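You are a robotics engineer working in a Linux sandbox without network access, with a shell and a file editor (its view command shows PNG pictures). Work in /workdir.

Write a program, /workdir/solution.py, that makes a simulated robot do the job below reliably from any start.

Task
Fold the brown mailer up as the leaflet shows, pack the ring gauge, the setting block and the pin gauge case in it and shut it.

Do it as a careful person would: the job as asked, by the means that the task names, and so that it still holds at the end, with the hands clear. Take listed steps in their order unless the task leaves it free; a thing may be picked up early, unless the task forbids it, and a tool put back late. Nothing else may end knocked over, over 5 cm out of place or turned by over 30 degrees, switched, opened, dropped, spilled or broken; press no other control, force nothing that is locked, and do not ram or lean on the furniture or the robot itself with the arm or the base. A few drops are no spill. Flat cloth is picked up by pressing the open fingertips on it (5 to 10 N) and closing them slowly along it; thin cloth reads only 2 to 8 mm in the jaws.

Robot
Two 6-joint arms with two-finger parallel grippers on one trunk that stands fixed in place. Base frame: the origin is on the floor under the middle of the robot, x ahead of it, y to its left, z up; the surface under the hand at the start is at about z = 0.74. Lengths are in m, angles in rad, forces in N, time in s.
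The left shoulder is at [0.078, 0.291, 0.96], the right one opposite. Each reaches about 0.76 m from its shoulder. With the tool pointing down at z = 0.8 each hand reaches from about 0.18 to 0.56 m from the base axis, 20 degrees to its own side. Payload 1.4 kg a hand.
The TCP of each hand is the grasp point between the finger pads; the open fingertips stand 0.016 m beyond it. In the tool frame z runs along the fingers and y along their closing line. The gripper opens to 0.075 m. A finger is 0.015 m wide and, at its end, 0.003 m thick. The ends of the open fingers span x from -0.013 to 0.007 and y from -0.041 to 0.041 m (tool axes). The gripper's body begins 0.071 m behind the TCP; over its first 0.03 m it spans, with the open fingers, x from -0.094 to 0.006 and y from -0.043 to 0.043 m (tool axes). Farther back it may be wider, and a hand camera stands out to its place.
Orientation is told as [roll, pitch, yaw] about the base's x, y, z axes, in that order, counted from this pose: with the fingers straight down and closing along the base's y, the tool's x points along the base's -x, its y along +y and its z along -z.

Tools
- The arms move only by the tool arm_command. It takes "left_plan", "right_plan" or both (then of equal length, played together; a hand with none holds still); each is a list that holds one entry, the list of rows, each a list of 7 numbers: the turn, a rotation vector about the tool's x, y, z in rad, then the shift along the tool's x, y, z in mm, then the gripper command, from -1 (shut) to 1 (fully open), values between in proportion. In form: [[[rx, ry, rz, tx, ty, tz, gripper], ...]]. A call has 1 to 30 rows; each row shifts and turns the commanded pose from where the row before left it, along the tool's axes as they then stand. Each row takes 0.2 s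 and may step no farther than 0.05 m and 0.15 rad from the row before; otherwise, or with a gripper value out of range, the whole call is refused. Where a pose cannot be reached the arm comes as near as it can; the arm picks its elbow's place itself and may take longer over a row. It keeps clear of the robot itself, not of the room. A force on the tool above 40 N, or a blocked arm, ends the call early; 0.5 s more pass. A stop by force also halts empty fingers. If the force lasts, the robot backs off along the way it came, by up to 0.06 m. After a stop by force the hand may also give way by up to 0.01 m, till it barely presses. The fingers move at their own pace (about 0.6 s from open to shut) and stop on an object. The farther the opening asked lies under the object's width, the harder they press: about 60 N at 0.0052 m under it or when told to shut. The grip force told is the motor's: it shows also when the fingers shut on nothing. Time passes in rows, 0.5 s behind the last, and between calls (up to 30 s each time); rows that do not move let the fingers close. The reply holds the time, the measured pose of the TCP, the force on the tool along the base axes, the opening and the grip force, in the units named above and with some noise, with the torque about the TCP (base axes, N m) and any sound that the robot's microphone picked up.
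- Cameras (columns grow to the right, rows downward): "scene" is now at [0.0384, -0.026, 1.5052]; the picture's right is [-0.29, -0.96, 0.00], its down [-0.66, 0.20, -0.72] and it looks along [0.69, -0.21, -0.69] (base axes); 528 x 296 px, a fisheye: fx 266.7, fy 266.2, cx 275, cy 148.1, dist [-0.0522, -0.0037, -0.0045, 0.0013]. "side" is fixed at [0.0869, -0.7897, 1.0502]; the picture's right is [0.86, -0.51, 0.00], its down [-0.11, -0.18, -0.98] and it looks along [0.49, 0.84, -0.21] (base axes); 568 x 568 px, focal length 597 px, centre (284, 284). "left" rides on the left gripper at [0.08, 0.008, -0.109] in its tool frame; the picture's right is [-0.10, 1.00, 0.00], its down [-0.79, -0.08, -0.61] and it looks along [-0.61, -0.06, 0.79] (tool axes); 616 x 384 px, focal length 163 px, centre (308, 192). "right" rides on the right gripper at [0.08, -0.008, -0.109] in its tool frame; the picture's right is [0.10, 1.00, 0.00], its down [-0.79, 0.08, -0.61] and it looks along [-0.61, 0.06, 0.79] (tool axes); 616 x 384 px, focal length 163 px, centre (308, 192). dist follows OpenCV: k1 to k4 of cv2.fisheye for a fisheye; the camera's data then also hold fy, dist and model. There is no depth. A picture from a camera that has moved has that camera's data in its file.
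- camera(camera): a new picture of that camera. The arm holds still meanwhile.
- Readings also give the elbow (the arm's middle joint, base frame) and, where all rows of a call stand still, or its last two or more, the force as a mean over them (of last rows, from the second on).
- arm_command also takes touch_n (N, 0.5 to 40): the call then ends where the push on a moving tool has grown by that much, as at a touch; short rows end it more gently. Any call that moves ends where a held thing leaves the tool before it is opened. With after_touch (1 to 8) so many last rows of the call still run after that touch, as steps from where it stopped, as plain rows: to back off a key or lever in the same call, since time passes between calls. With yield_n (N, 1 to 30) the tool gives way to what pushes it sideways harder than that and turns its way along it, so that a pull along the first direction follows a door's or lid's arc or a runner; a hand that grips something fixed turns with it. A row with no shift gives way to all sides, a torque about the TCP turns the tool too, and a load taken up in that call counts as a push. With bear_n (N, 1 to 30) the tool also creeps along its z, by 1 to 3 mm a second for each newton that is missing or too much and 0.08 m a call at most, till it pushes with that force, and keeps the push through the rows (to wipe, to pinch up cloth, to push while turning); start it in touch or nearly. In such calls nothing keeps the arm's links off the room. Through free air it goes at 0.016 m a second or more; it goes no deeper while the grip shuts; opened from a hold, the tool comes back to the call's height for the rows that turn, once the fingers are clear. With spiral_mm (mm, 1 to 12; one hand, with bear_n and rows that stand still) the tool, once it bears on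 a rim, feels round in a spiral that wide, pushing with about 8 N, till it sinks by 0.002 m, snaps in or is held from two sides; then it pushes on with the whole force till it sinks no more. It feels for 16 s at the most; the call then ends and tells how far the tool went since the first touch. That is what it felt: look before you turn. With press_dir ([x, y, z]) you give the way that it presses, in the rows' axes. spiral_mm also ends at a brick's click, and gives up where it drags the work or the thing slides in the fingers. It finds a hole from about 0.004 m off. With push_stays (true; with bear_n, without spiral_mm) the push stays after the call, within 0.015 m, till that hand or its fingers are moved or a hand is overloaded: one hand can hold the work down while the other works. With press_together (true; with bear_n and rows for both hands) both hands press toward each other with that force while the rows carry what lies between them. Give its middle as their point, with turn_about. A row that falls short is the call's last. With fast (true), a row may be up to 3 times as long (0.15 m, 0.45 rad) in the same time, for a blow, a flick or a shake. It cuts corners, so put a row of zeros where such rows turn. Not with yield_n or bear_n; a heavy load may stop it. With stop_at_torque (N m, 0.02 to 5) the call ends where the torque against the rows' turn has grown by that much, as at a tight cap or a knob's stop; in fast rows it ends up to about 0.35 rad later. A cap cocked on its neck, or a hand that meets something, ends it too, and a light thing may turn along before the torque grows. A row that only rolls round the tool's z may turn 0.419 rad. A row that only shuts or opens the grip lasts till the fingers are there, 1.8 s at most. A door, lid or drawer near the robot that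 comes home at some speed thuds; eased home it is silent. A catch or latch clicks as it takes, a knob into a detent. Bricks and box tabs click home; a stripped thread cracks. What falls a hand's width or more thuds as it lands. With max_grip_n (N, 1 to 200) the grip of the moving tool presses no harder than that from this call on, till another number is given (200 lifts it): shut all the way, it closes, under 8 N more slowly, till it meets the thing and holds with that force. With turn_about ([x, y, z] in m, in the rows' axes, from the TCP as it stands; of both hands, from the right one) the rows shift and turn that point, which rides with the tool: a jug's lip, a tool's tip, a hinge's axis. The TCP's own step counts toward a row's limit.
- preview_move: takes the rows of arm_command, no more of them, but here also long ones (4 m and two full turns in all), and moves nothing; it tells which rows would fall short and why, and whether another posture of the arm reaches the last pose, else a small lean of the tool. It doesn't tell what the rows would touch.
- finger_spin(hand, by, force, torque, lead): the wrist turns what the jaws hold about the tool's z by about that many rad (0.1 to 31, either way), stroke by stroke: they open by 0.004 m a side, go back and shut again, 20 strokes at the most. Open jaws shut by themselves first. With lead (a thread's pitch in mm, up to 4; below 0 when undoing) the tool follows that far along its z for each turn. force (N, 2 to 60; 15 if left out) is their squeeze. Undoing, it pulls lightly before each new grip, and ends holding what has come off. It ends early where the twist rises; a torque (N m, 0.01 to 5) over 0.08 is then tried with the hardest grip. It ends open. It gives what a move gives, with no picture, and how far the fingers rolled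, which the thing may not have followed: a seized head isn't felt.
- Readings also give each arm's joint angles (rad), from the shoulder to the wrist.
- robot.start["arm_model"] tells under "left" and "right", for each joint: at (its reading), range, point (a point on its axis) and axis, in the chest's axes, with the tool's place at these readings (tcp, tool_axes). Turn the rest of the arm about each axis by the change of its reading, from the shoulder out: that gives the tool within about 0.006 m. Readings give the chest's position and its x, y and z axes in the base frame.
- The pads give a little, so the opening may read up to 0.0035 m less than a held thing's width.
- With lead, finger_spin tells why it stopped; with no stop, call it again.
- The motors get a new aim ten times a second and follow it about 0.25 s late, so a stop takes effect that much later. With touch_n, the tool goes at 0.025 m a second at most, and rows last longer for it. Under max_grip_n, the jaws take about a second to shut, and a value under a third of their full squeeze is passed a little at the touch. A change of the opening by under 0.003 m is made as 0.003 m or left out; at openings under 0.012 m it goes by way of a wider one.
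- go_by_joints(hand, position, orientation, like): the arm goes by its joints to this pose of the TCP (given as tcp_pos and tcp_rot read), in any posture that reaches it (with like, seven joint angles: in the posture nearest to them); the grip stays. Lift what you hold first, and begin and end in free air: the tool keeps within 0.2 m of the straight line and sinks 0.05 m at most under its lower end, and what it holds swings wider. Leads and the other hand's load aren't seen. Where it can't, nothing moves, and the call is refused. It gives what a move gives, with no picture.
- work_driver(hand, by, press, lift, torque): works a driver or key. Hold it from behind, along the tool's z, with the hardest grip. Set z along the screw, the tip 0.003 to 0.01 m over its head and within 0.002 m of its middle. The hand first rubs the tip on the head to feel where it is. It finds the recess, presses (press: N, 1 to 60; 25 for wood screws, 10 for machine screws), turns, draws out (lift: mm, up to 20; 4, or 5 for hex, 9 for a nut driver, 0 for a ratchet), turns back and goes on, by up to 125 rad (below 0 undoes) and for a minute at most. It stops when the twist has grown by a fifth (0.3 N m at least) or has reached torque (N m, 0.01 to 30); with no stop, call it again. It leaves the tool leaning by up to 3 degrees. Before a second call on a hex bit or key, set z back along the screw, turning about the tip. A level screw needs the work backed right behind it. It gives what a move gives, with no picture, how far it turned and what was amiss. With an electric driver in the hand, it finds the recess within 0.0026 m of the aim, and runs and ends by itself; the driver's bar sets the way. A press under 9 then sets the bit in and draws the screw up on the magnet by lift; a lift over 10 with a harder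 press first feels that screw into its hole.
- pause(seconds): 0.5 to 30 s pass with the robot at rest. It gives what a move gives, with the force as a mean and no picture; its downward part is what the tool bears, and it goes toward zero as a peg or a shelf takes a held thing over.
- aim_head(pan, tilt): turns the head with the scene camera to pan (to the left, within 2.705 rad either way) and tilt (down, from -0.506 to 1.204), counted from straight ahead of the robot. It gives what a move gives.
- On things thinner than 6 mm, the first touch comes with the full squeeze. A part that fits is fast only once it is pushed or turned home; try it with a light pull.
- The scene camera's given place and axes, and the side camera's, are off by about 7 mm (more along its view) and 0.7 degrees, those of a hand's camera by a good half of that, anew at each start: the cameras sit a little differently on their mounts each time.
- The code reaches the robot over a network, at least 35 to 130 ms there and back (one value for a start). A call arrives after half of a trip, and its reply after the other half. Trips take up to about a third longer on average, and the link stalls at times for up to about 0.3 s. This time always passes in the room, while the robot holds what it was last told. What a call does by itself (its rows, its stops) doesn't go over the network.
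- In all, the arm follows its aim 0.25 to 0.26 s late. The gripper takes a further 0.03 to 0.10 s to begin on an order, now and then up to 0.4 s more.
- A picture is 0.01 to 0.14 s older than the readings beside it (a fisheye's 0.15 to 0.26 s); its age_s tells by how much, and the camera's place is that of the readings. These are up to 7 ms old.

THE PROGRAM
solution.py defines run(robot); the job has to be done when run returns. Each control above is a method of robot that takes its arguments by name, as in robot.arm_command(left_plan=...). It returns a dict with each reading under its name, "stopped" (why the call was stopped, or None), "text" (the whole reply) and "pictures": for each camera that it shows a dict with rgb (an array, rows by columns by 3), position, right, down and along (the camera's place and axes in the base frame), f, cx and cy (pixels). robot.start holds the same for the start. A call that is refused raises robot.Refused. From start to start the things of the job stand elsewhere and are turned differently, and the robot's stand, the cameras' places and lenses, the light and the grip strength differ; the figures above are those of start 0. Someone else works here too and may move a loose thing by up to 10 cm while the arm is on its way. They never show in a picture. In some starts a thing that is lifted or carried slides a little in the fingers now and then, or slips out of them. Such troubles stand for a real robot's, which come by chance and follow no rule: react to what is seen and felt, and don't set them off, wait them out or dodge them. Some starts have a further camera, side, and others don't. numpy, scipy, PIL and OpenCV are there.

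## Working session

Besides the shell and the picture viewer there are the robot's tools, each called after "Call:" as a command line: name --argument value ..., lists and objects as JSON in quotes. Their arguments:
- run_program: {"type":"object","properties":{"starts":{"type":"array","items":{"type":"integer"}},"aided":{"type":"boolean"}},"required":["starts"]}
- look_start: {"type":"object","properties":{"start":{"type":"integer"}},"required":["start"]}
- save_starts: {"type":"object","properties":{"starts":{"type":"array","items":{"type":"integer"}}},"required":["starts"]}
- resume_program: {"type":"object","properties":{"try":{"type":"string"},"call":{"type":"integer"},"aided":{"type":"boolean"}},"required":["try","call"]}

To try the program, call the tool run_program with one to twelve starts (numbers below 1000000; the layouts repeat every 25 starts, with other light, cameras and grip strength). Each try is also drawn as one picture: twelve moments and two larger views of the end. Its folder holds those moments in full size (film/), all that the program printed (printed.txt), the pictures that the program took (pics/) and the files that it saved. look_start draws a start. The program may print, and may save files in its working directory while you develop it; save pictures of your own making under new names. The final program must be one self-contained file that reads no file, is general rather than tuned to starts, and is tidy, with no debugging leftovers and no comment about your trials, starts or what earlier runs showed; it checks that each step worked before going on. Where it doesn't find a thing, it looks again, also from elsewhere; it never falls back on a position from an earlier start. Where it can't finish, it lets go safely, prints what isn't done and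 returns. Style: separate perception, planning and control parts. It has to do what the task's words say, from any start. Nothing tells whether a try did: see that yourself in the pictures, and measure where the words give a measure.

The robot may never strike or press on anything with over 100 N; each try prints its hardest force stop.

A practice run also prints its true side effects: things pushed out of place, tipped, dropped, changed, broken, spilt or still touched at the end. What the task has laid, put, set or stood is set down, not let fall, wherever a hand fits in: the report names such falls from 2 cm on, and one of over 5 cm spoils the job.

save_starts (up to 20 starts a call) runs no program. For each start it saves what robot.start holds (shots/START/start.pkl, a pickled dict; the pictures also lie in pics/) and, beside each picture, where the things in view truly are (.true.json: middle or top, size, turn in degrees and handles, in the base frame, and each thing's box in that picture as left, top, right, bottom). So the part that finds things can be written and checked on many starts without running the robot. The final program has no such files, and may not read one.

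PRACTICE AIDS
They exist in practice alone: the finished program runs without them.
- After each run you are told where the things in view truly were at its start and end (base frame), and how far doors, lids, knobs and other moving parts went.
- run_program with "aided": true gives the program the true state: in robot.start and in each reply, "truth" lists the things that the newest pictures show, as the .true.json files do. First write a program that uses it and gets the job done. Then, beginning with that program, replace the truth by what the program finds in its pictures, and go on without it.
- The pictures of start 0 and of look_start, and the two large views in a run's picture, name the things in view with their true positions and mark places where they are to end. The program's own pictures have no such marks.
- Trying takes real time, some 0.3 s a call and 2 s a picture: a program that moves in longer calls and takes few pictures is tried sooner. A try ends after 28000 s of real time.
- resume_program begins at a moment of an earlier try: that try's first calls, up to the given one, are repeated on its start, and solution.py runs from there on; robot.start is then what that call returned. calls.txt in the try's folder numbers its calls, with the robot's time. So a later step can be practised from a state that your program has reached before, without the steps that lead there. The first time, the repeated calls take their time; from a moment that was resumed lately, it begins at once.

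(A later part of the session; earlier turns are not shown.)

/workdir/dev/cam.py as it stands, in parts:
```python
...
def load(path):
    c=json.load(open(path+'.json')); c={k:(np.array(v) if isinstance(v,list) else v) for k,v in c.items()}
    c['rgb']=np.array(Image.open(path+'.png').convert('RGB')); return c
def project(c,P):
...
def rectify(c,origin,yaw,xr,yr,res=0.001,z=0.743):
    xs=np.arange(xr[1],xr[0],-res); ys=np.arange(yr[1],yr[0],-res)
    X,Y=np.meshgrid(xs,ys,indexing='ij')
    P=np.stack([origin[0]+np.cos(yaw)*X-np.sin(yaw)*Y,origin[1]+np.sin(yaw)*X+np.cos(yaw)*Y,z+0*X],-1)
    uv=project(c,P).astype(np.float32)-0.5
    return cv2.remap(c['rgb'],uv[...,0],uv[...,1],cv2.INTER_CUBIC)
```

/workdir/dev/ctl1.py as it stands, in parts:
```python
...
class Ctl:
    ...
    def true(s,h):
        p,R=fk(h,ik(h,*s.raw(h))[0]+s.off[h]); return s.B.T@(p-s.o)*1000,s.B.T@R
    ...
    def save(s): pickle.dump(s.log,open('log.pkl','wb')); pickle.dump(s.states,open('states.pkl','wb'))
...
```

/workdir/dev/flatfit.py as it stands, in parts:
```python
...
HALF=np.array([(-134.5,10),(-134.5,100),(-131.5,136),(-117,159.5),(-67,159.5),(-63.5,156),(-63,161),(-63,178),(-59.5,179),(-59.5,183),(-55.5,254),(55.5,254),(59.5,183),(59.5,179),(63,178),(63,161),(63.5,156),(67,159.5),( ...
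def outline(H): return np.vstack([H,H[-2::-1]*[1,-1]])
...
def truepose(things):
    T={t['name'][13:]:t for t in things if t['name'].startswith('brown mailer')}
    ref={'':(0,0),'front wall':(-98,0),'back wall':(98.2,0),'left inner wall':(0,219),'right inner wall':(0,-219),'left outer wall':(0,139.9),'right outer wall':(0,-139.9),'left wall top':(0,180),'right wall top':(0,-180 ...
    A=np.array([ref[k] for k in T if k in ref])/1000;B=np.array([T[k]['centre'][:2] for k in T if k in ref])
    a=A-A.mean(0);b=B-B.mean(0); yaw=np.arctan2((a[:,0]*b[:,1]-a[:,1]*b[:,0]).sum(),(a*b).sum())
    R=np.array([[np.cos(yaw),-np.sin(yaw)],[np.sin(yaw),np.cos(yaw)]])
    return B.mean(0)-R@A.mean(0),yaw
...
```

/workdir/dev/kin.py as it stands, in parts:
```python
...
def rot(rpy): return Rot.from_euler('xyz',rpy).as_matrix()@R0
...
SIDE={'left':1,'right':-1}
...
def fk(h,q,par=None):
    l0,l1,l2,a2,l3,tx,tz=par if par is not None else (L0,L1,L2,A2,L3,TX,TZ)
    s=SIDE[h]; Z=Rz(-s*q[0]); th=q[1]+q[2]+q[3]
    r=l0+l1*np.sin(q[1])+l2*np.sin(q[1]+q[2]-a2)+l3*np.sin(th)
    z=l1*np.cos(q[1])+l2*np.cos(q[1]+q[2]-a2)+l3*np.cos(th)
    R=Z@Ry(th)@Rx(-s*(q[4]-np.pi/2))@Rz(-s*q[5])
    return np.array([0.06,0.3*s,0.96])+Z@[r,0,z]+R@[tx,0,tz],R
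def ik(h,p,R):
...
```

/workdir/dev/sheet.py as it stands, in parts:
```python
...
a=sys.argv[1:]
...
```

View /workdir/start0/pics/000_scene.png

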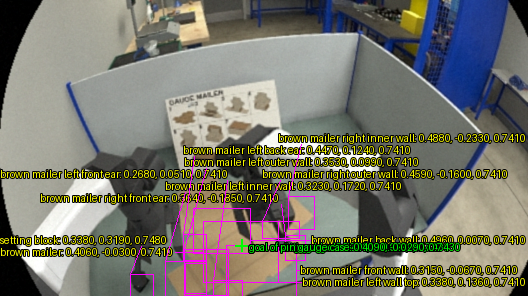

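View /workdir/start0/pics/000_side.png

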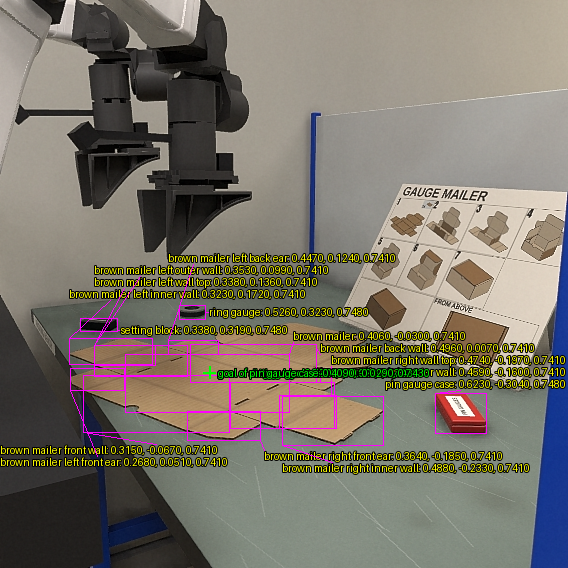

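```bash
cd /workdir; python3 -c "
import json
d=json.load(open('shots/2/pics/000_side.true.json'))
print(json.dumps(d)[:5000])
"; ls runs/013_start2 runs/013_start2/pics; cat dev/flatfit.py dev/cam.py dev/sheet.py dev/last.sh
```

```text
{"time_s": 0.0, "things": [{"name": "brown mailer", "centre": [0.389, 0.031, 0.741], "size": [0.206, 0.123, 0.003], "yaw": -88.0, "tilt": 0, "foot_top_z": [0.74, 0.743], "box": [265, 366, 409, 449]}, {"name": "ring gauge", "centre": [0.727, 0.368, 0.748], "size": [0.052, 0.052, 0.016], "yaw": -105.0, "tilt": 0, "foot_top_z": [0.74, 0.756]}, {"name": "brown mailer inside", "top": [0.393, 0.031, 0.743], "size": [0.162, 0.096], "yaw": -88.0}, {"name": "setting block", "centre": [0.535, 0.274, 0.748], "size": [0.06, 0.028, 0.016], "yaw": 149.0, "tilt": 0, "foot_top_z": [0.74, 0.756], "box": [361, 314, 403, 333]}, {"name": "pin gauge case", "centre": [0.511, -0.377, 0.748], "size": [0.085, 0.04, 0.016], "yaw": -105.0, "tilt": 0, "foot_top_z": [0.74, 0.756]}, {"name": "brown mailer right front ear", "centre": [0.297, -0.1, 0.741], "handles": [[0.302, -0.122, 0.741]], "moves": "turns", "axis": [-1.0, -0.03, 0.0], "pivot": [0.294, -0.073, 0.741], "now": -0.0, "shut_open": [90.0, 0.0], "box": [240, 447, 313, 482]}, {"name": "brown mailer front wall", "centre": [0.292, 0.027, 0.741], "moves": "turns", "axis": [-0.03, 1.0, 0.0], "pivot": [0.328, 0.029, 0.741], "now": 0.0, "shut_open": [90.0, 0.0], "box": [212, 375, 303, 456]}, {"name": "brown mailer right outer wall", "centre": [0.394, -0.109, 0.741], "moves": "turns", "axis": [-1.0, -0.03, 0.0], "pivot": [0.393, -0.072, 0.741], "now": -0.0, "shut_open": [90.0, 0.0], "box": [304, 435, 437, 485]}, {"name": "brown mailer right wall top", "centre": [0.396, -0.149, 0.741], "moves": "turns", "axis": [-1.0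, -0.03, 0.0], "pivot": [0.396, -0.145, 0.741], "now": 0.0, "shut_open": [90.0, 0.0], "box": [325, 468, 435, 487]}, {"name": "brown mailer right inner wall", "centre": [0.397, -0.188, 0.741], "handles": [[0.398, -0.217, 0.741]], "moves": "turns", "axis": [-1.0, -0.03, 0.0], "pivot": [0.396, -0.152, 0.741], "now": 0.0, "shut_open": [90.0, 0.0], "box": [327, 471, 442, 528]}, {"name": "brown mailer right back ear", "centre": [0.491, -0.093, 0.741], "handles": [[0.487, -0.115, 0.741]], "moves": "turns", "axis": [-1.0, -0.03, 0.0], "pivot": [0.492, -0.066, 0.741], "now": 0.0, "shut_open": [90.0, 0.0], "box": [410, 429, 445, 459]}, {"name": "brown mailer left front ear", "centre": [0.288, 0.155, 0.741], "handles": [[0.292, 0.177, 0.741]], "moves": "turns", "axis": [1.0, 0.03, 0.0], "pivot": [0.287, 0.127, 0.741], "now": -0.0, "shut_open": [90.0, 0.0], "box": [212, 360, 263, 381]}, {"name": "brown mailer back wall", "centre": [0.488, 0.034, 0.741], "moves": "turns", "axis": [0.03, -1.0, 0.0], "pivot": [0.451, 0.033, 0.741], "now": -0.0, "shut_open": [90.0, 0.0], "box": [353, 361, 446, 435]}, {"name": "brown mailer left inner wall", "centre": [0.382, 0.25, 0.741], "handles": [[0.381, 0.278, 0.741]], "moves": "turns", "axis": [1.0, 0.03, 0.0], "pivot": [0.383, 0.214, 0.741], "now": 0.0, "shut_open": [90.0, 0.0], "box": [248, 329, 333, 354]}, {"name": "brown mailer left outer wall", "centre": [0.385, 0.171, 0.741], "moves": "turns", "axis": [1.0, 0.03, 0.0], "pivot": [0.386, 0.134, 0.741], "now": 0.0, "shut_open": [90.0, 0.0], "box": [254, 346, 352, 375]}, {"name": "brown mailer left wall top", "centre": [0.383, 0.211, 0.741], "moves": "turns", "axis": [1.0, 0.03, 0.0], "pivot": [0.383, 0.207, 0.741], "now": 0.0, "shut_open": [90.0, 0.0], "box": [256, 345, 335, 354]}]}
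runs/013_start2:
calls.txt
film
film.png
log.pkl
log.txt
pics
printed.txt
solution.py
states.pkl

runs/013_start2/pics:
000_left.json
000_left.png
000_right.json
000_right.png
000_scene.json
000_scene.png
000_side.json
000_side.png
002_side.json
002_side.png
005_side.json
005_side.png
007_side.json
007_side.png
010_side.json
010_side.png
012_side.json
012_side.png
015_side.json
015_side.png
import numpy as np, cv2, pickle
from scipy.spatial.transform import Rotation as Rot
from scipy.ndimage import map_coordinates
from scipy.optimize import least_squares
from cam import *
HALF=np.array([(-134.5,10),(-134.5,100),(-131.5,136),(-117,159.5),(-67,159.5),(-63.5,156),(-63,161),(-63,178),(-59.5,179),(-59.5,183),(-55.5,254),(55.5,254),(59.5,183),(59.5,179),(63,178),(63,161),(63.5,156),(67,159.5),(117,159.5),(131.5,136),(134.5,100),(136.5,100),(140,111),(148,124),(165,142),(189,157.5),(223,157.5),(246,93),(253.5,92),(253.5,88),(303,88),(316,83),(321,70),(321,0)],float)/1000
def outline(H): return np.vstack([H,H[-2::-1]*[1,-1]])
def samples(poly,ds=0.005,closed=False):
    P=[];N=[]
    for a,b in zip(poly[:-1],poly[1:]):
        L=np.linalg.norm(b-a)
        if L<0.012: continue
        n=int(L/ds); t=(b-a)/L
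        for u in (np.arange(n)+0.5)/n:
            if min(u,1-u)*L<0.002: continue
            P.append(a+(b-a)*u);N.append([-t[1],t[0]])
    return np.array(P),np.array(N)
def brown(rgb):
    f=cv2.GaussianBlur(rgb.astype(np.float32),(0,0),0.6)+8
    return np.log(f[...,0]/f[...,1])+0.3*np.log(f[...,1]/f[...,2])
def moved(c,x):
    d=dict(c); R=Rot.from_rotvec(x[3:]).as_matrix()
    d['position']=c['position']+x[:3]
    for k in ['right','down','along']: d[k]=R@c[k]
    return d
def fit(c,origin,yaw,H=HALF,z=0.7428):
    P,N=samples(outline(H)); Rm=Rot.from_euler('z',yaw).as_matrix()
    P=np.c_[P,0*P[:,0]]@Rm.T+[origin[0],origin[1],z]; N=np.c_[N,0*N[:,0]]@Rm.T
    B=brown(c['rgb']); G=c['rgb'].astype(np.float32).mean(2); x=np.zeros(6); h,w=B.shape
    T=np.cross(N,[0,0,1])
    for rng_ in [25,18,12,8,5,3,3]:
        d=moved(c,x); uv=project(d,P); t=project(d,P+T*1e-3)-uv; t/=np.linalg.norm(t,axis=1)[:,None]+1e-12; n=np.c_[-t[:,1],t[:,0]]
        n*=np.sign(((project(d,P+N*1e-3)-uv)*n).sum(1))[:,None]
        s=np.arange(-rng_-2,rng_+2.01,0.5); S=uv[:,None]+n[:,None]*s[None,:,None]
        co=[S[...,1]-0.5,S[...,0]-0.5]
        v=map_coordinates(B,co,order=1,cval=np.nan); g=map_coordinates(G,co,order=1,cval=0)
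        e=np.nan_to_num(v[:,:-6]-v[:,6:]); e[(g[:,6:]<0.5*g[:,:-6])]=0
        k=e.argmax(1); ii=np.arange(len(k)); ok=(e[ii,k]>0.12)&(k>0)&(k<e.shape[1]-1)&((P-d['position'])@d['along']>0.02)
        k=np.clip(k,1,e.shape[1]-2); a,b,cc=e[ii,k-1],e[ii,k],e[ii,k+1]
        off=s[3:-3][k]+0.5*np.clip(0.5*(a-cc)/(a-2*b+cc-1e-9),-1,1)
        Q=(uv+n*off[:,None])[ok]
        if ok.sum()<20: return None
        r=least_squares(lambda x:np.r_[((project(moved(c,x),P[ok])-Q)*n[ok]).sum(1),x[:3]*30,x[3:]*5],x,loss='cauchy',f_scale=max(0.5,rng_/5),x_scale=[.01]*3+[.03]*3)
        x=r.x
    res=r.fun[:-6]
    return x,ok.sum(),np.median(np.abs(res))
def truepose(things):
    T={t['name'][13:]:t for t in things if t['name'].startswith('brown mailer')}
    ref={'':(0,0),'front wall':(-98,0),'back wall':(98.2,0),'left inner wall':(0,219),'right inner wall':(0,-219),'left outer wall':(0,139.9),'right outer wall':(0,-139.9),'left wall top':(0,180),'right wall top':(0,-180),'left front ear':(-96.7,127.6),'right front ear':(-96.7,-127.6),'left back ear':(96.6,127.7),'right back ear':(96.6,-127.7)}
    A=np.array([ref[k] for k in T if k in ref])/1000;B=np.array([T[k]['centre'][:2] for k in T if k in ref])
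    a=A-A.mean(0);b=B-B.mean(0); yaw=np.arctan2((a[:,0]*b[:,1]-a[:,1]*b[:,0]).sum(),(a*b).sum())
    R=np.array([[np.cos(yaw),-np.sin(yaw)],[np.sin(yaw),np.cos(yaw)]])
    return B.mean(0)-R@A.mean(0),yaw
if __name__=='__main__':
    import sys
    acc=[]
    for run in ['005_start2','005_start3']:
        L=pickle.load(open(f'../runs/{run}/log.pkl','rb')); pics=[l for l in L if l['kind']=='pic']
        th=pics[0]['truth']; o,yaw=truepose(th['things'] if isinstance(th,dict) else th); out=[]
        for l in pics:
            r=fit(l['pic'],o,yaw)
            if r is None: print('none'); continue
            x,n,res=r; out.append((l,x,n,res))
            if len(sys.argv)>1: print(l['cam'],(x[:3]*1000).round(1),np.degrees(x[3:]).round(1),n,round(res,2))
            if l['cam']!='scene' and res<0.6:
                d=moved(l['pic'],x); im=rectify(d,o,yaw,(-0.15,0.34),(-0.27,0.27),0.0005,0.7428)[:980,:1080].astype(np.float32)
                wimg=dict(d); hh,ww=d['rgb'].shape[:2]; U,V=np.meshgrid(np.arange(ww),np.arange(hh)); ray=d['along']+((U-308)/163)[...,None]*d['right']+((V-192)/163)[...,None]*d['down']
                wimg['rgb']=((np.maximum(-ray[...,2],0)**3/(d['position'][2]-0.74)**2)**2*cv2.erode((d['rgb'].mean(2)>75).astype(np.uint8),np.ones((5,5)))).astype(np.float32)
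                wt=np.maximum(rectify(wimg,o,yaw,(-0.15,0.34),(-0.27,0.27),0.0005,0.7428)[:980,:1080],0); acc.append((im,wt))
        pickle.dump((o,yaw,out),open(f'fit_{run}.pkl','wb'))
    M=sum(a*w[...,None] for a,w in acc)/(sum(w for a,w in acc)[...,None]+1e-9); np.save('mean.npy',M)
    M=np.ascontiguousarray(M.clip(0,255).astype(np.uint8))
    for p in outline(HALF): cv2.circle(M,(int(round((0.27-p[1])*2000)),int(round((0.34-p[0])*2000))),2,(255,0,0),-1)
    Image.fromarray(M).save('/tmp/a.png')
import numpy as np, json, cv2
from PIL import Image
def load(path):
    c=json.load(open(path+'.json')); c={k:(np.array(v) if isinstance(v,list) else v) for k,v in c.items()}
    c['rgb']=np.array(Image.open(path+'.png').convert('RGB')); return c
def project(c,P):
    P=np.asarray(P,float)-c['position']
    x,y,z=P@c['right'],P@c['down'],P@c['along']
    if c.get('model')=='fisheye':
        r=np.hypot(x,y)+1e-12; th=np.arctan2(r,z); k=c['dist']; t2=th*th
        d=th*(1+t2*(k[0]+t2*(k[1]+t2*(k[2]+t2*k[3]))))
        return np.stack([c['cx']+c['f']*d*x/r,c['cy']+c['fy']*d*y/r],-1)
    z=np.maximum(z,1e-4)
    return np.stack([c['cx']+c['f']*x/z,c['cy']+c['f']*y/z],-1)
def rectify(c,origin,yaw,xr,yr,res=0.001,z=0.743):
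    xs=np.arange(xr[1],xr[0],-res); ys=np.arange(yr[1],yr[0],-res)
    X,Y=np.meshgrid(xs,ys,indexing='ij')
    P=np.stack([origin[0]+np.cos(yaw)*X-np.sin(yaw)*Y,origin[1]+np.sin(yaw)*X+np.cos(yaw)*Y,z+0*X],-1)
    uv=project(c,P).astype(np.float32)-0.5
    return cv2.remap(c['rgb'],uv[...,0],uv[...,1],cv2.INTER_CUBIC)
import sys,glob,os
from PIL import Image, ImageDraw
# usage: sheet.py [run] [cols] [first] [last] [scale]
a=sys.argv[1:]
d=sorted(glob.glob('/workdir/runs/*'))[-1] if not a or a[0]=='-' else sorted(glob.glob('/workdir/runs/'+a[0]+'*'))[0]
cols=int(a[1]) if len(a)>1 else 3
fs=[f for f in sorted(glob.glob(d+'/pics/*.png')) if not os.path.basename(f).startswith('000')]
if len(a)>2: fs=eval('fs[%s]'%a[2]) if ',' not in a[2] else [fs[int(i)] for i in a[2].split(',') if i]
sc=float(a[3]) if len(a)>3 else 1
w,h=int(616*sc),int(384*sc)
W=Image.new('RGB',(w*cols,h*((len(fs)+cols-1)//cols)))
for k,f in enumerate(fs):
    im=Image.open(f).convert('RGB')
    if im.size==(568,568): im=im.crop((0,184,568,568)) if os.environ.get('CROP','1')=='1' else im.resize((384,384))
    im=im.resize((int(im.size[0]*sc),int(im.size[1]*sc)),Image.LANCZOS); ImageDraw.Draw(im).text((3,3),os.path.basename(f)[:-4],fill=(255,255,0)); W.paste(im,(w*(k%cols),h*(k//cols)))
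W.save('/tmp/a.png'); print(d,len(fs))
#!/bin/bash
d=$(ls -d /workdir/runs/* | tail -1); echo $d; cat $d/log.txt; tail -5 $d/printed.txt
```

```bash
cd /workdir/dev; python3 sheet.py 013 3; python3 -c "
from PIL import Image; print(Image.open('/tmp/a.png').size)"
```

```text
/workdir/runs/013_start2 6
(1848, 768)
```

```bash
cd /workdir/dev; python3 -c "
from PIL import Image
import glob
fs=sorted(glob.glob('../runs/013_start2/pics/0*side.png'))[1:]
W=Image.new('RGB',(568*3,568*2))
for k,f in enumerate(fs): W.paste(Image.open(f).convert('RGB'),(568*(k%3),568*(k//3)))
W.save('/tmp/a.png')"; pip list 2>/dev/null | head -50
```

```text
(no output)
```

View /tmp/a.png

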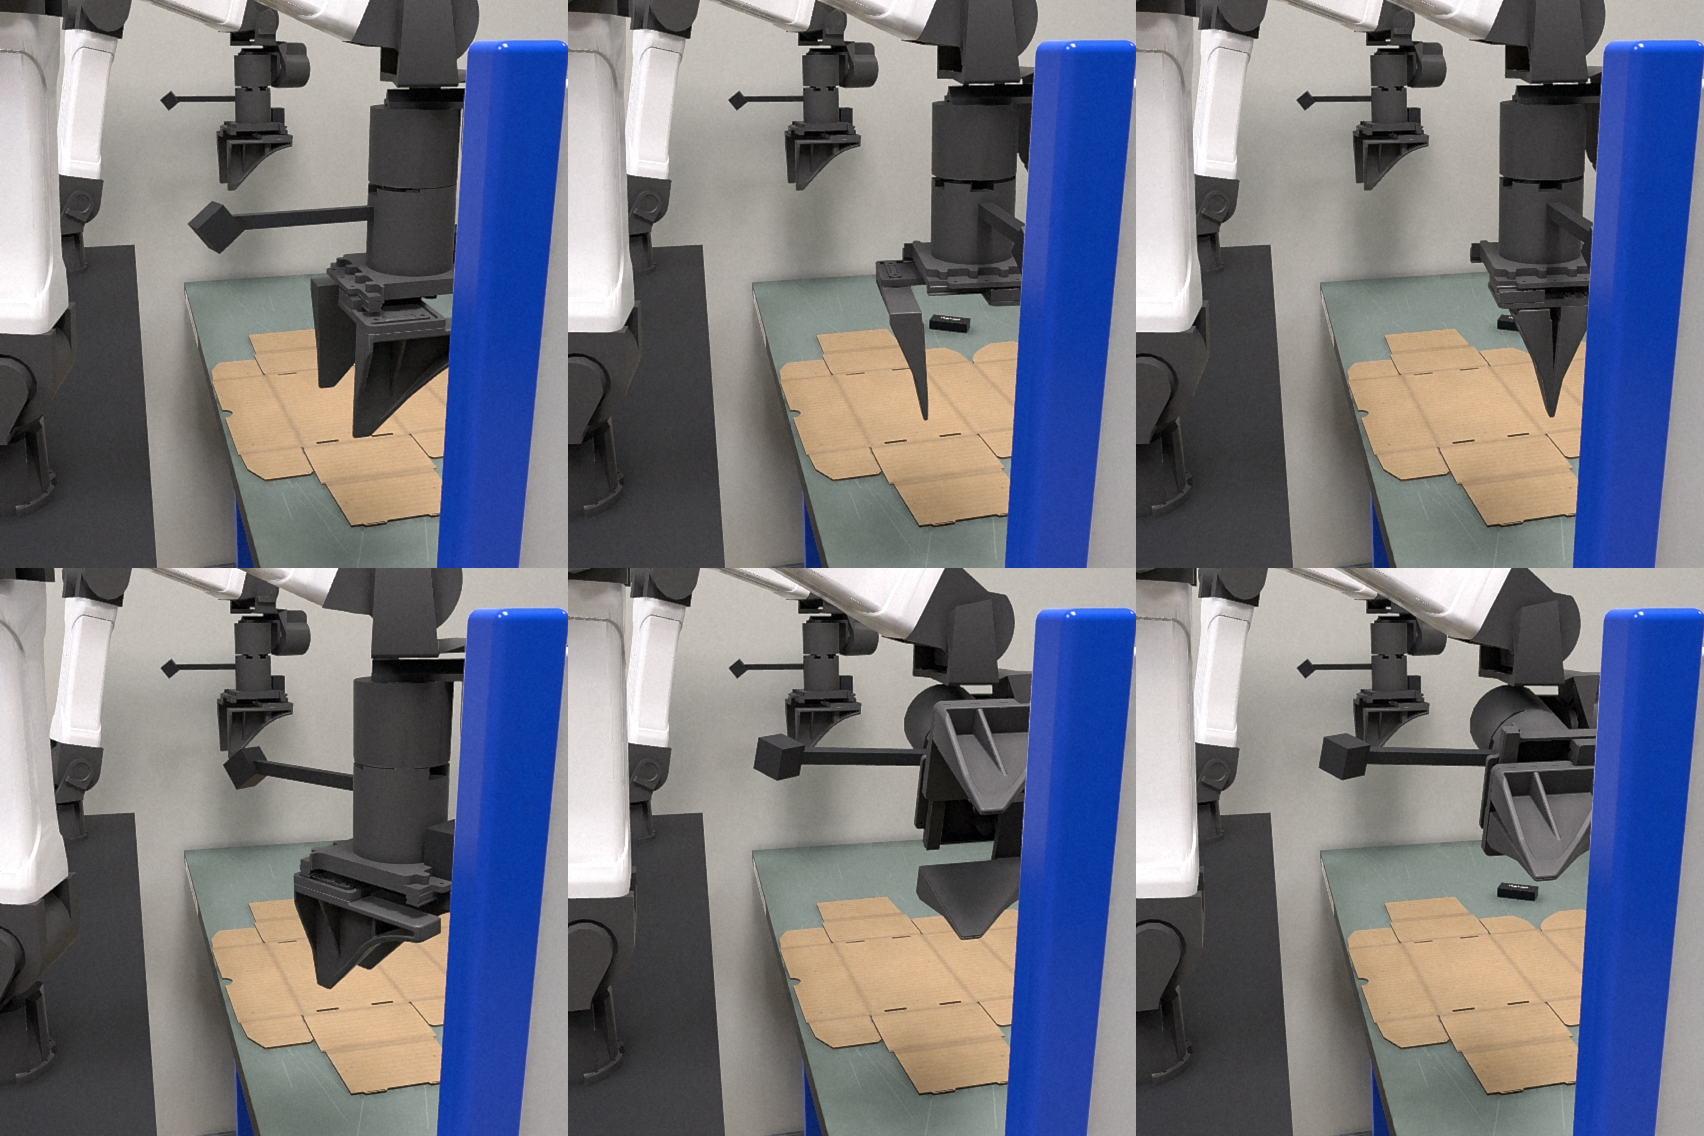

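```bash
cd /workdir/dev; cat > layouts.py <<'E'
import json,glob,numpy as np,pickle
from flatfit import *
def layout(k):
    T={}
    for f in glob.glob(f'/workdir/shots/{k}/pics/*.true.json'):
        for t in json.load(open(f))['things']: T[t['name']]=t
    o,yaw=truepose(list(T.values()))
    return o,yaw,T
if __name__=='__main__':
  ims=[]
  for k in range(25):
    o,yaw,T=layout(k); R=np.array([[np.cos(yaw),-np.sin(yaw)],[np.sin(yaw),np.cos(yaw)]])
    s='%2d (%.3f %.3f) %4.0f '%(k,*o,np.degrees(yaw))
    for n in ['ring gauge','setting block','pin gauge case']:
        if n in T: s+=' %s %s'%(n[:4],(R.T@(np.array(T[n]['centre'][:2])-o)*1000).round().astype(int))
    print(s,[n for n in T if not n.startswith('brown') and n not in['ring gauge','setting block','pin gauge case']])
    c=load(f'/workdir/shots/{k}/pics/000_scene')
    im=rectify(c,(0,0),0,(0.1,0.95),(-0.65,0.65),0.0035,0.741).copy()
    P=outline(HALF)@R.T+o
    cv2.polylines(im,[np.c_[(0.65-P[:,1])/0.0035,(0.95-P[:,0])/0.0035].astype(np.int32)],True,(255,0,0))
    for n in ['ring gauge','setting block','pin gauge case']:
        if n in T: p=T[n]['centre']; cv2.circle(im,(int((0.65-p[1])/0.0035),int((0.95-p[0])/0.0035)),8,(255,255,0))
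    cv2.putText(im,str(k),(5,20),0,0.7,(0,255,0),2)
    ims.append(im)
  W=np.vstack([np.hstack(ims[i:i+5]) for i in range(0,25,5)]); Image.fromarray(W).save('/tmp/a.png')
E
python3 layouts.py
```

```text
 0 (0.406 -0.030)   22  ring [245 282] sett [ 69 349] pin  [  98 -335] []
 1 (0.306 0.000)  -18  ring [-21 337] sett [110 290] pin  [ 106 -290] []
 2 (0.390 0.031)    2  ring [349 325] sett [154 238] pin  [ 107 -412] []
 3 (0.349 -0.005)   -8  ring [ 85 359] sett [132 184] pin  [ 184 -379] []
 4 (0.376 -0.002)    8  ring [-79 275] sett [116 383] pin  [  11 -430] []
 5 (0.328 -0.159)   17  ring [ 16 305] sett [314 269] pin  [-149 -302] []
 6 (0.417 0.023)  -13  ring [  1 326] sett [137 180] pin  [  90 -532] []
 7 (0.375 -0.025)   11  ring [142 346] sett [327 193] pin  [ 187 -353] []
 8 (0.291 0.031)  -21  ring [110 260] sett [ 62 407] pin  [ 282 -235] []
 9 (0.318 0.057)   -6  ring [ -6 290] sett [185 193] pin  [ 219 -332] []
10 (0.293 0.013)  -14  ring [150 176] sett [104 283] pin  [  91 -413] []
11 (0.269 -0.123)    9  ring [ 67 317] sett [322 322] pin  [ 151 -299] []
12 (0.433 0.038)   -1  ring [172 204] sett [-111  333] pin  [ -22 -402] []
13 (0.347 -0.122)   31  ring [213 274] sett [340 120] pin  [  31 -291] []
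14 (0.433 0.025)   -6  ring [155 313] sett [204 246] pin  [ 322 -161] []
15 (0.351 -0.077)   -7  ring [106 371] sett [148 218] pin  [ 240 -269] []
16 (0.319 -0.098)    7  ring [251 358] sett [298 169] pin  [ 169 -276] []
17 (0.283 -0.013)  -24  ring [ 76 282] sett [112 224] pin  [ 375 -334] []
18 (0.253 0.026)   -6  ring [176 201] sett [104 254] pin  [ 229 -380] []
19 (0.288 -0.125)   -4  ring [181 228] sett [124 344] pin  [ 186 -459] []
20 (0.426 -0.046)   -1  ring [114 489] sett [ 33 371] pin  [  79 -334] []
21 (0.297 0.047)   -4  ring [-48 330] sett [195 392] pin  [ 185 -294] []
22 (0.369 0.027)    3  ring [310 291] sett [-97 227] pin  [ 124 -451] []
23 (0.363 -0.085)   26  ring [124 332] sett [265 246] pin  [-167 -251] []
24 (0.438 -0.043)  -32  ring [ 34 334] sett [-157  385] pin  [ 306 -353] []
```

View /tmp/a.png

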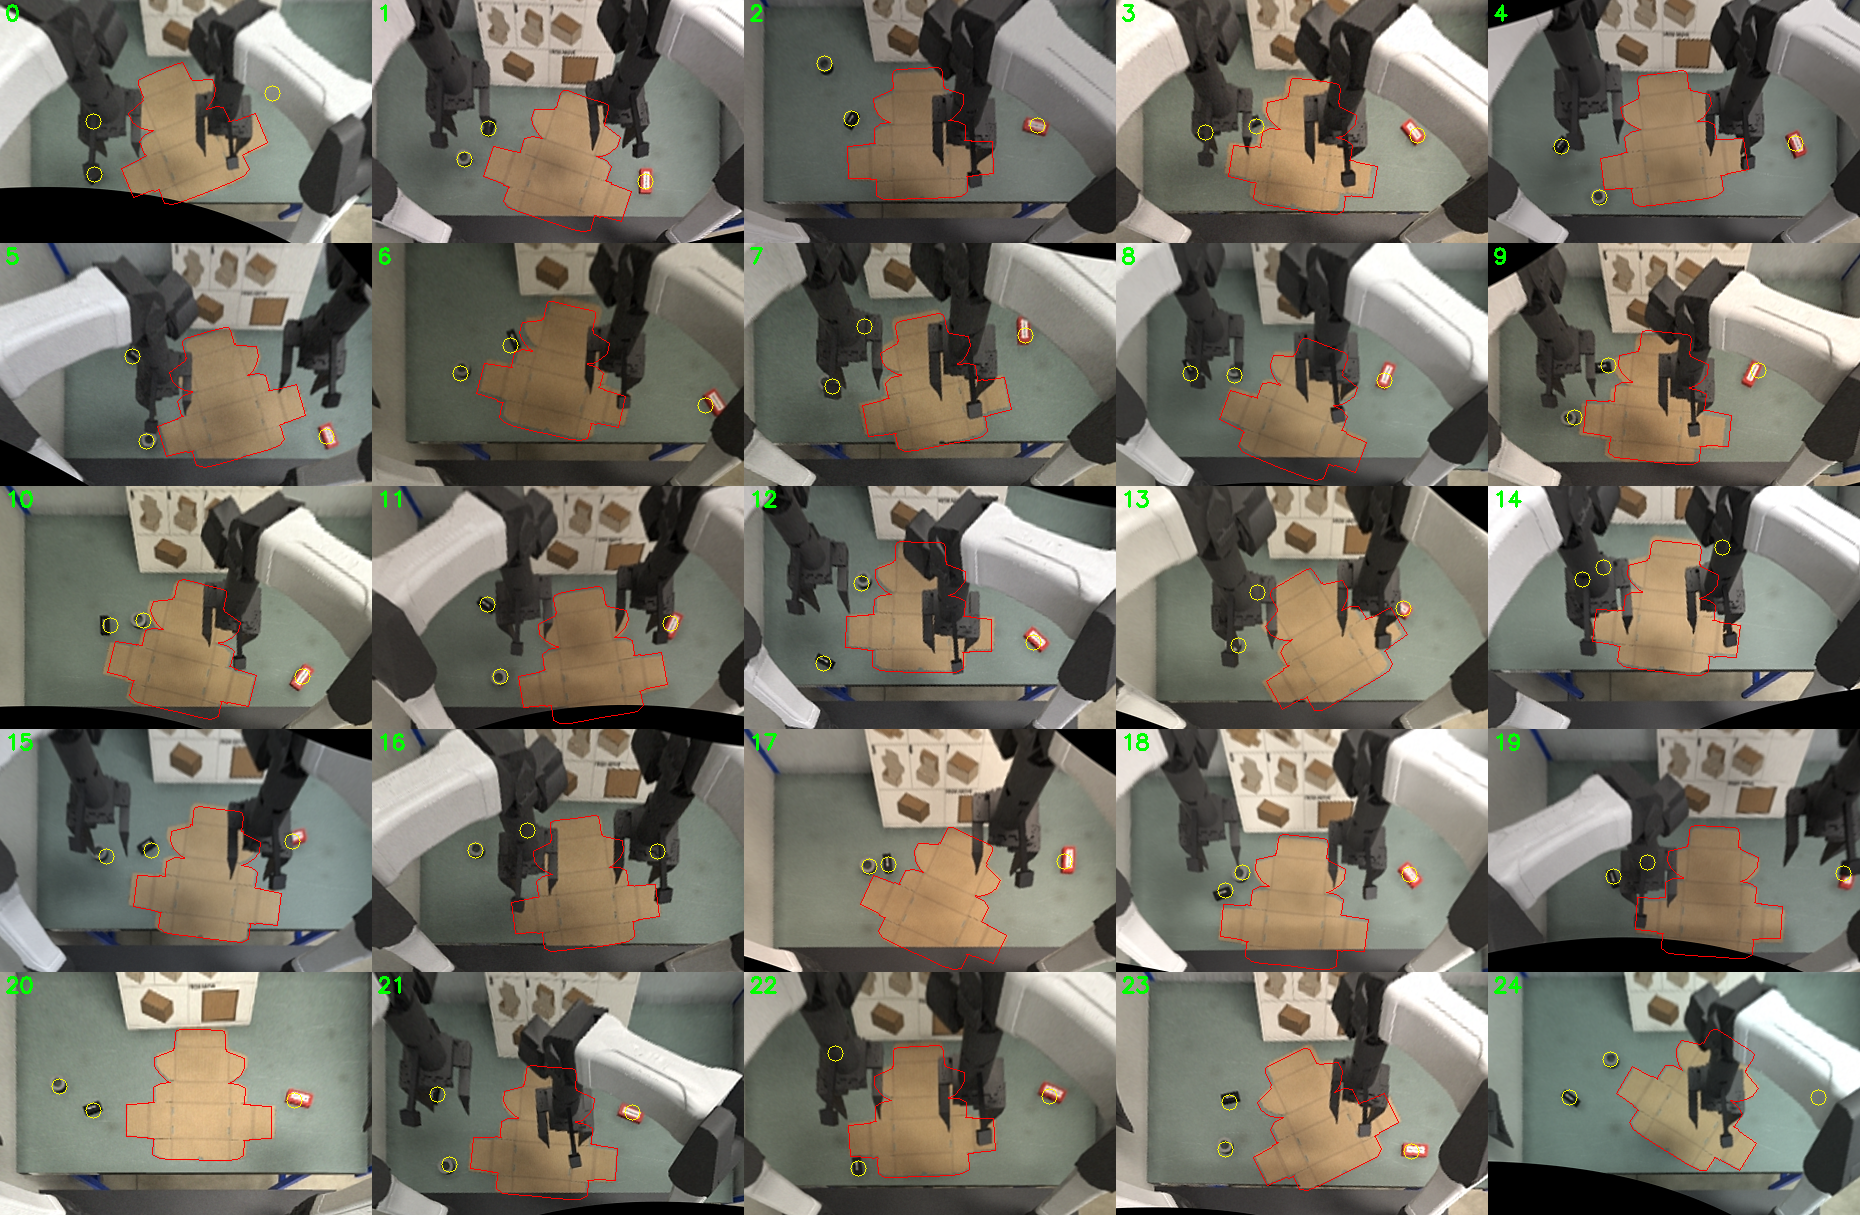

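```bash
cd /workdir/dev; cat > handview.py <<'E'
import pickle,numpy as np,cv2
from PIL import Image
from cam import *; from kin import *
L=[l for l in pickle.load(open('../runs/013_start2/log.pkl','rb')) if l['kind']=='pic']
OFF={'left':np.radians([0.4,1.0,-1.6,1.9,2.3,-0.9]),'right':np.radians([1.,-0.5,1.1,-2.1,1.7,0.7])}
ims=[]
for k,h in [(0,'left'),(0,'right'),(1,'right'),(2,'right'),(3,'right'),(5,'right')]:
    l=L[k]; r=l['reply']; c=l['pic']
    p,R=fk(h,ik(h,np.array(r[h+'_tcp_pos']),rot(r[h+'_tcp_rot']))[0]+OFF[h]); w=r[h+'_width']*500
    ctr=project(c,p+R@[-0.02,0,-0.06]); d=(p-c['position'])@c['along']; half=int(0.14*597/d); S=600/(2*half)
    M=np.array([[S,0,300-S*ctr[0]],[0,S,300-S*ctr[1]]]); im=cv2.warpAffine((255*(c['rgb']/255.)**0.6).astype(np.uint8),M,(600,600),flags=cv2.INTER_CUBIC)
    def line(P,col):
        uv=(project(c,p+np.array(P)/1000@R.T)-0.5-ctr)*S+300; cv2.polylines(im,[uv.astype(np.int32)],False,col,1,cv2.LINE_AA)
    for s in (1,-1):
        line([(6,s*w,-55),(5,s*w,16),(-10,s*w,16),(-50,s*w,-32),(-90,s*w,-50),(-90,s*w,-60),(6,s*w,-60)],(255,0,0))
        line([(5,s*(w+3),16),(6,s*(w+20),-55),(6,s*w,-55)],(255,255,0))
    for z in (-71,-101): line([(6,43,z),(6,-43,z),(-94,-43,z),(-94,43,z),(6,43,z)],(0,255,0))
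    for z in (-101,-166): line([(-44+29*np.cos(a),29*np.sin(a),z) for a in np.linspace(0,6.3,20)],(0,255,255))
    line([(-15,0,-109),(80,8*SIDE[h],-109)],(255,0,255))
    ims.append(im)
Image.fromarray(np.vstack([np.hstack(ims[:3]),np.hstack(ims[3:])])).save('/tmp/a.png')
E
python3 handview.py
```

```text
(no output)
```

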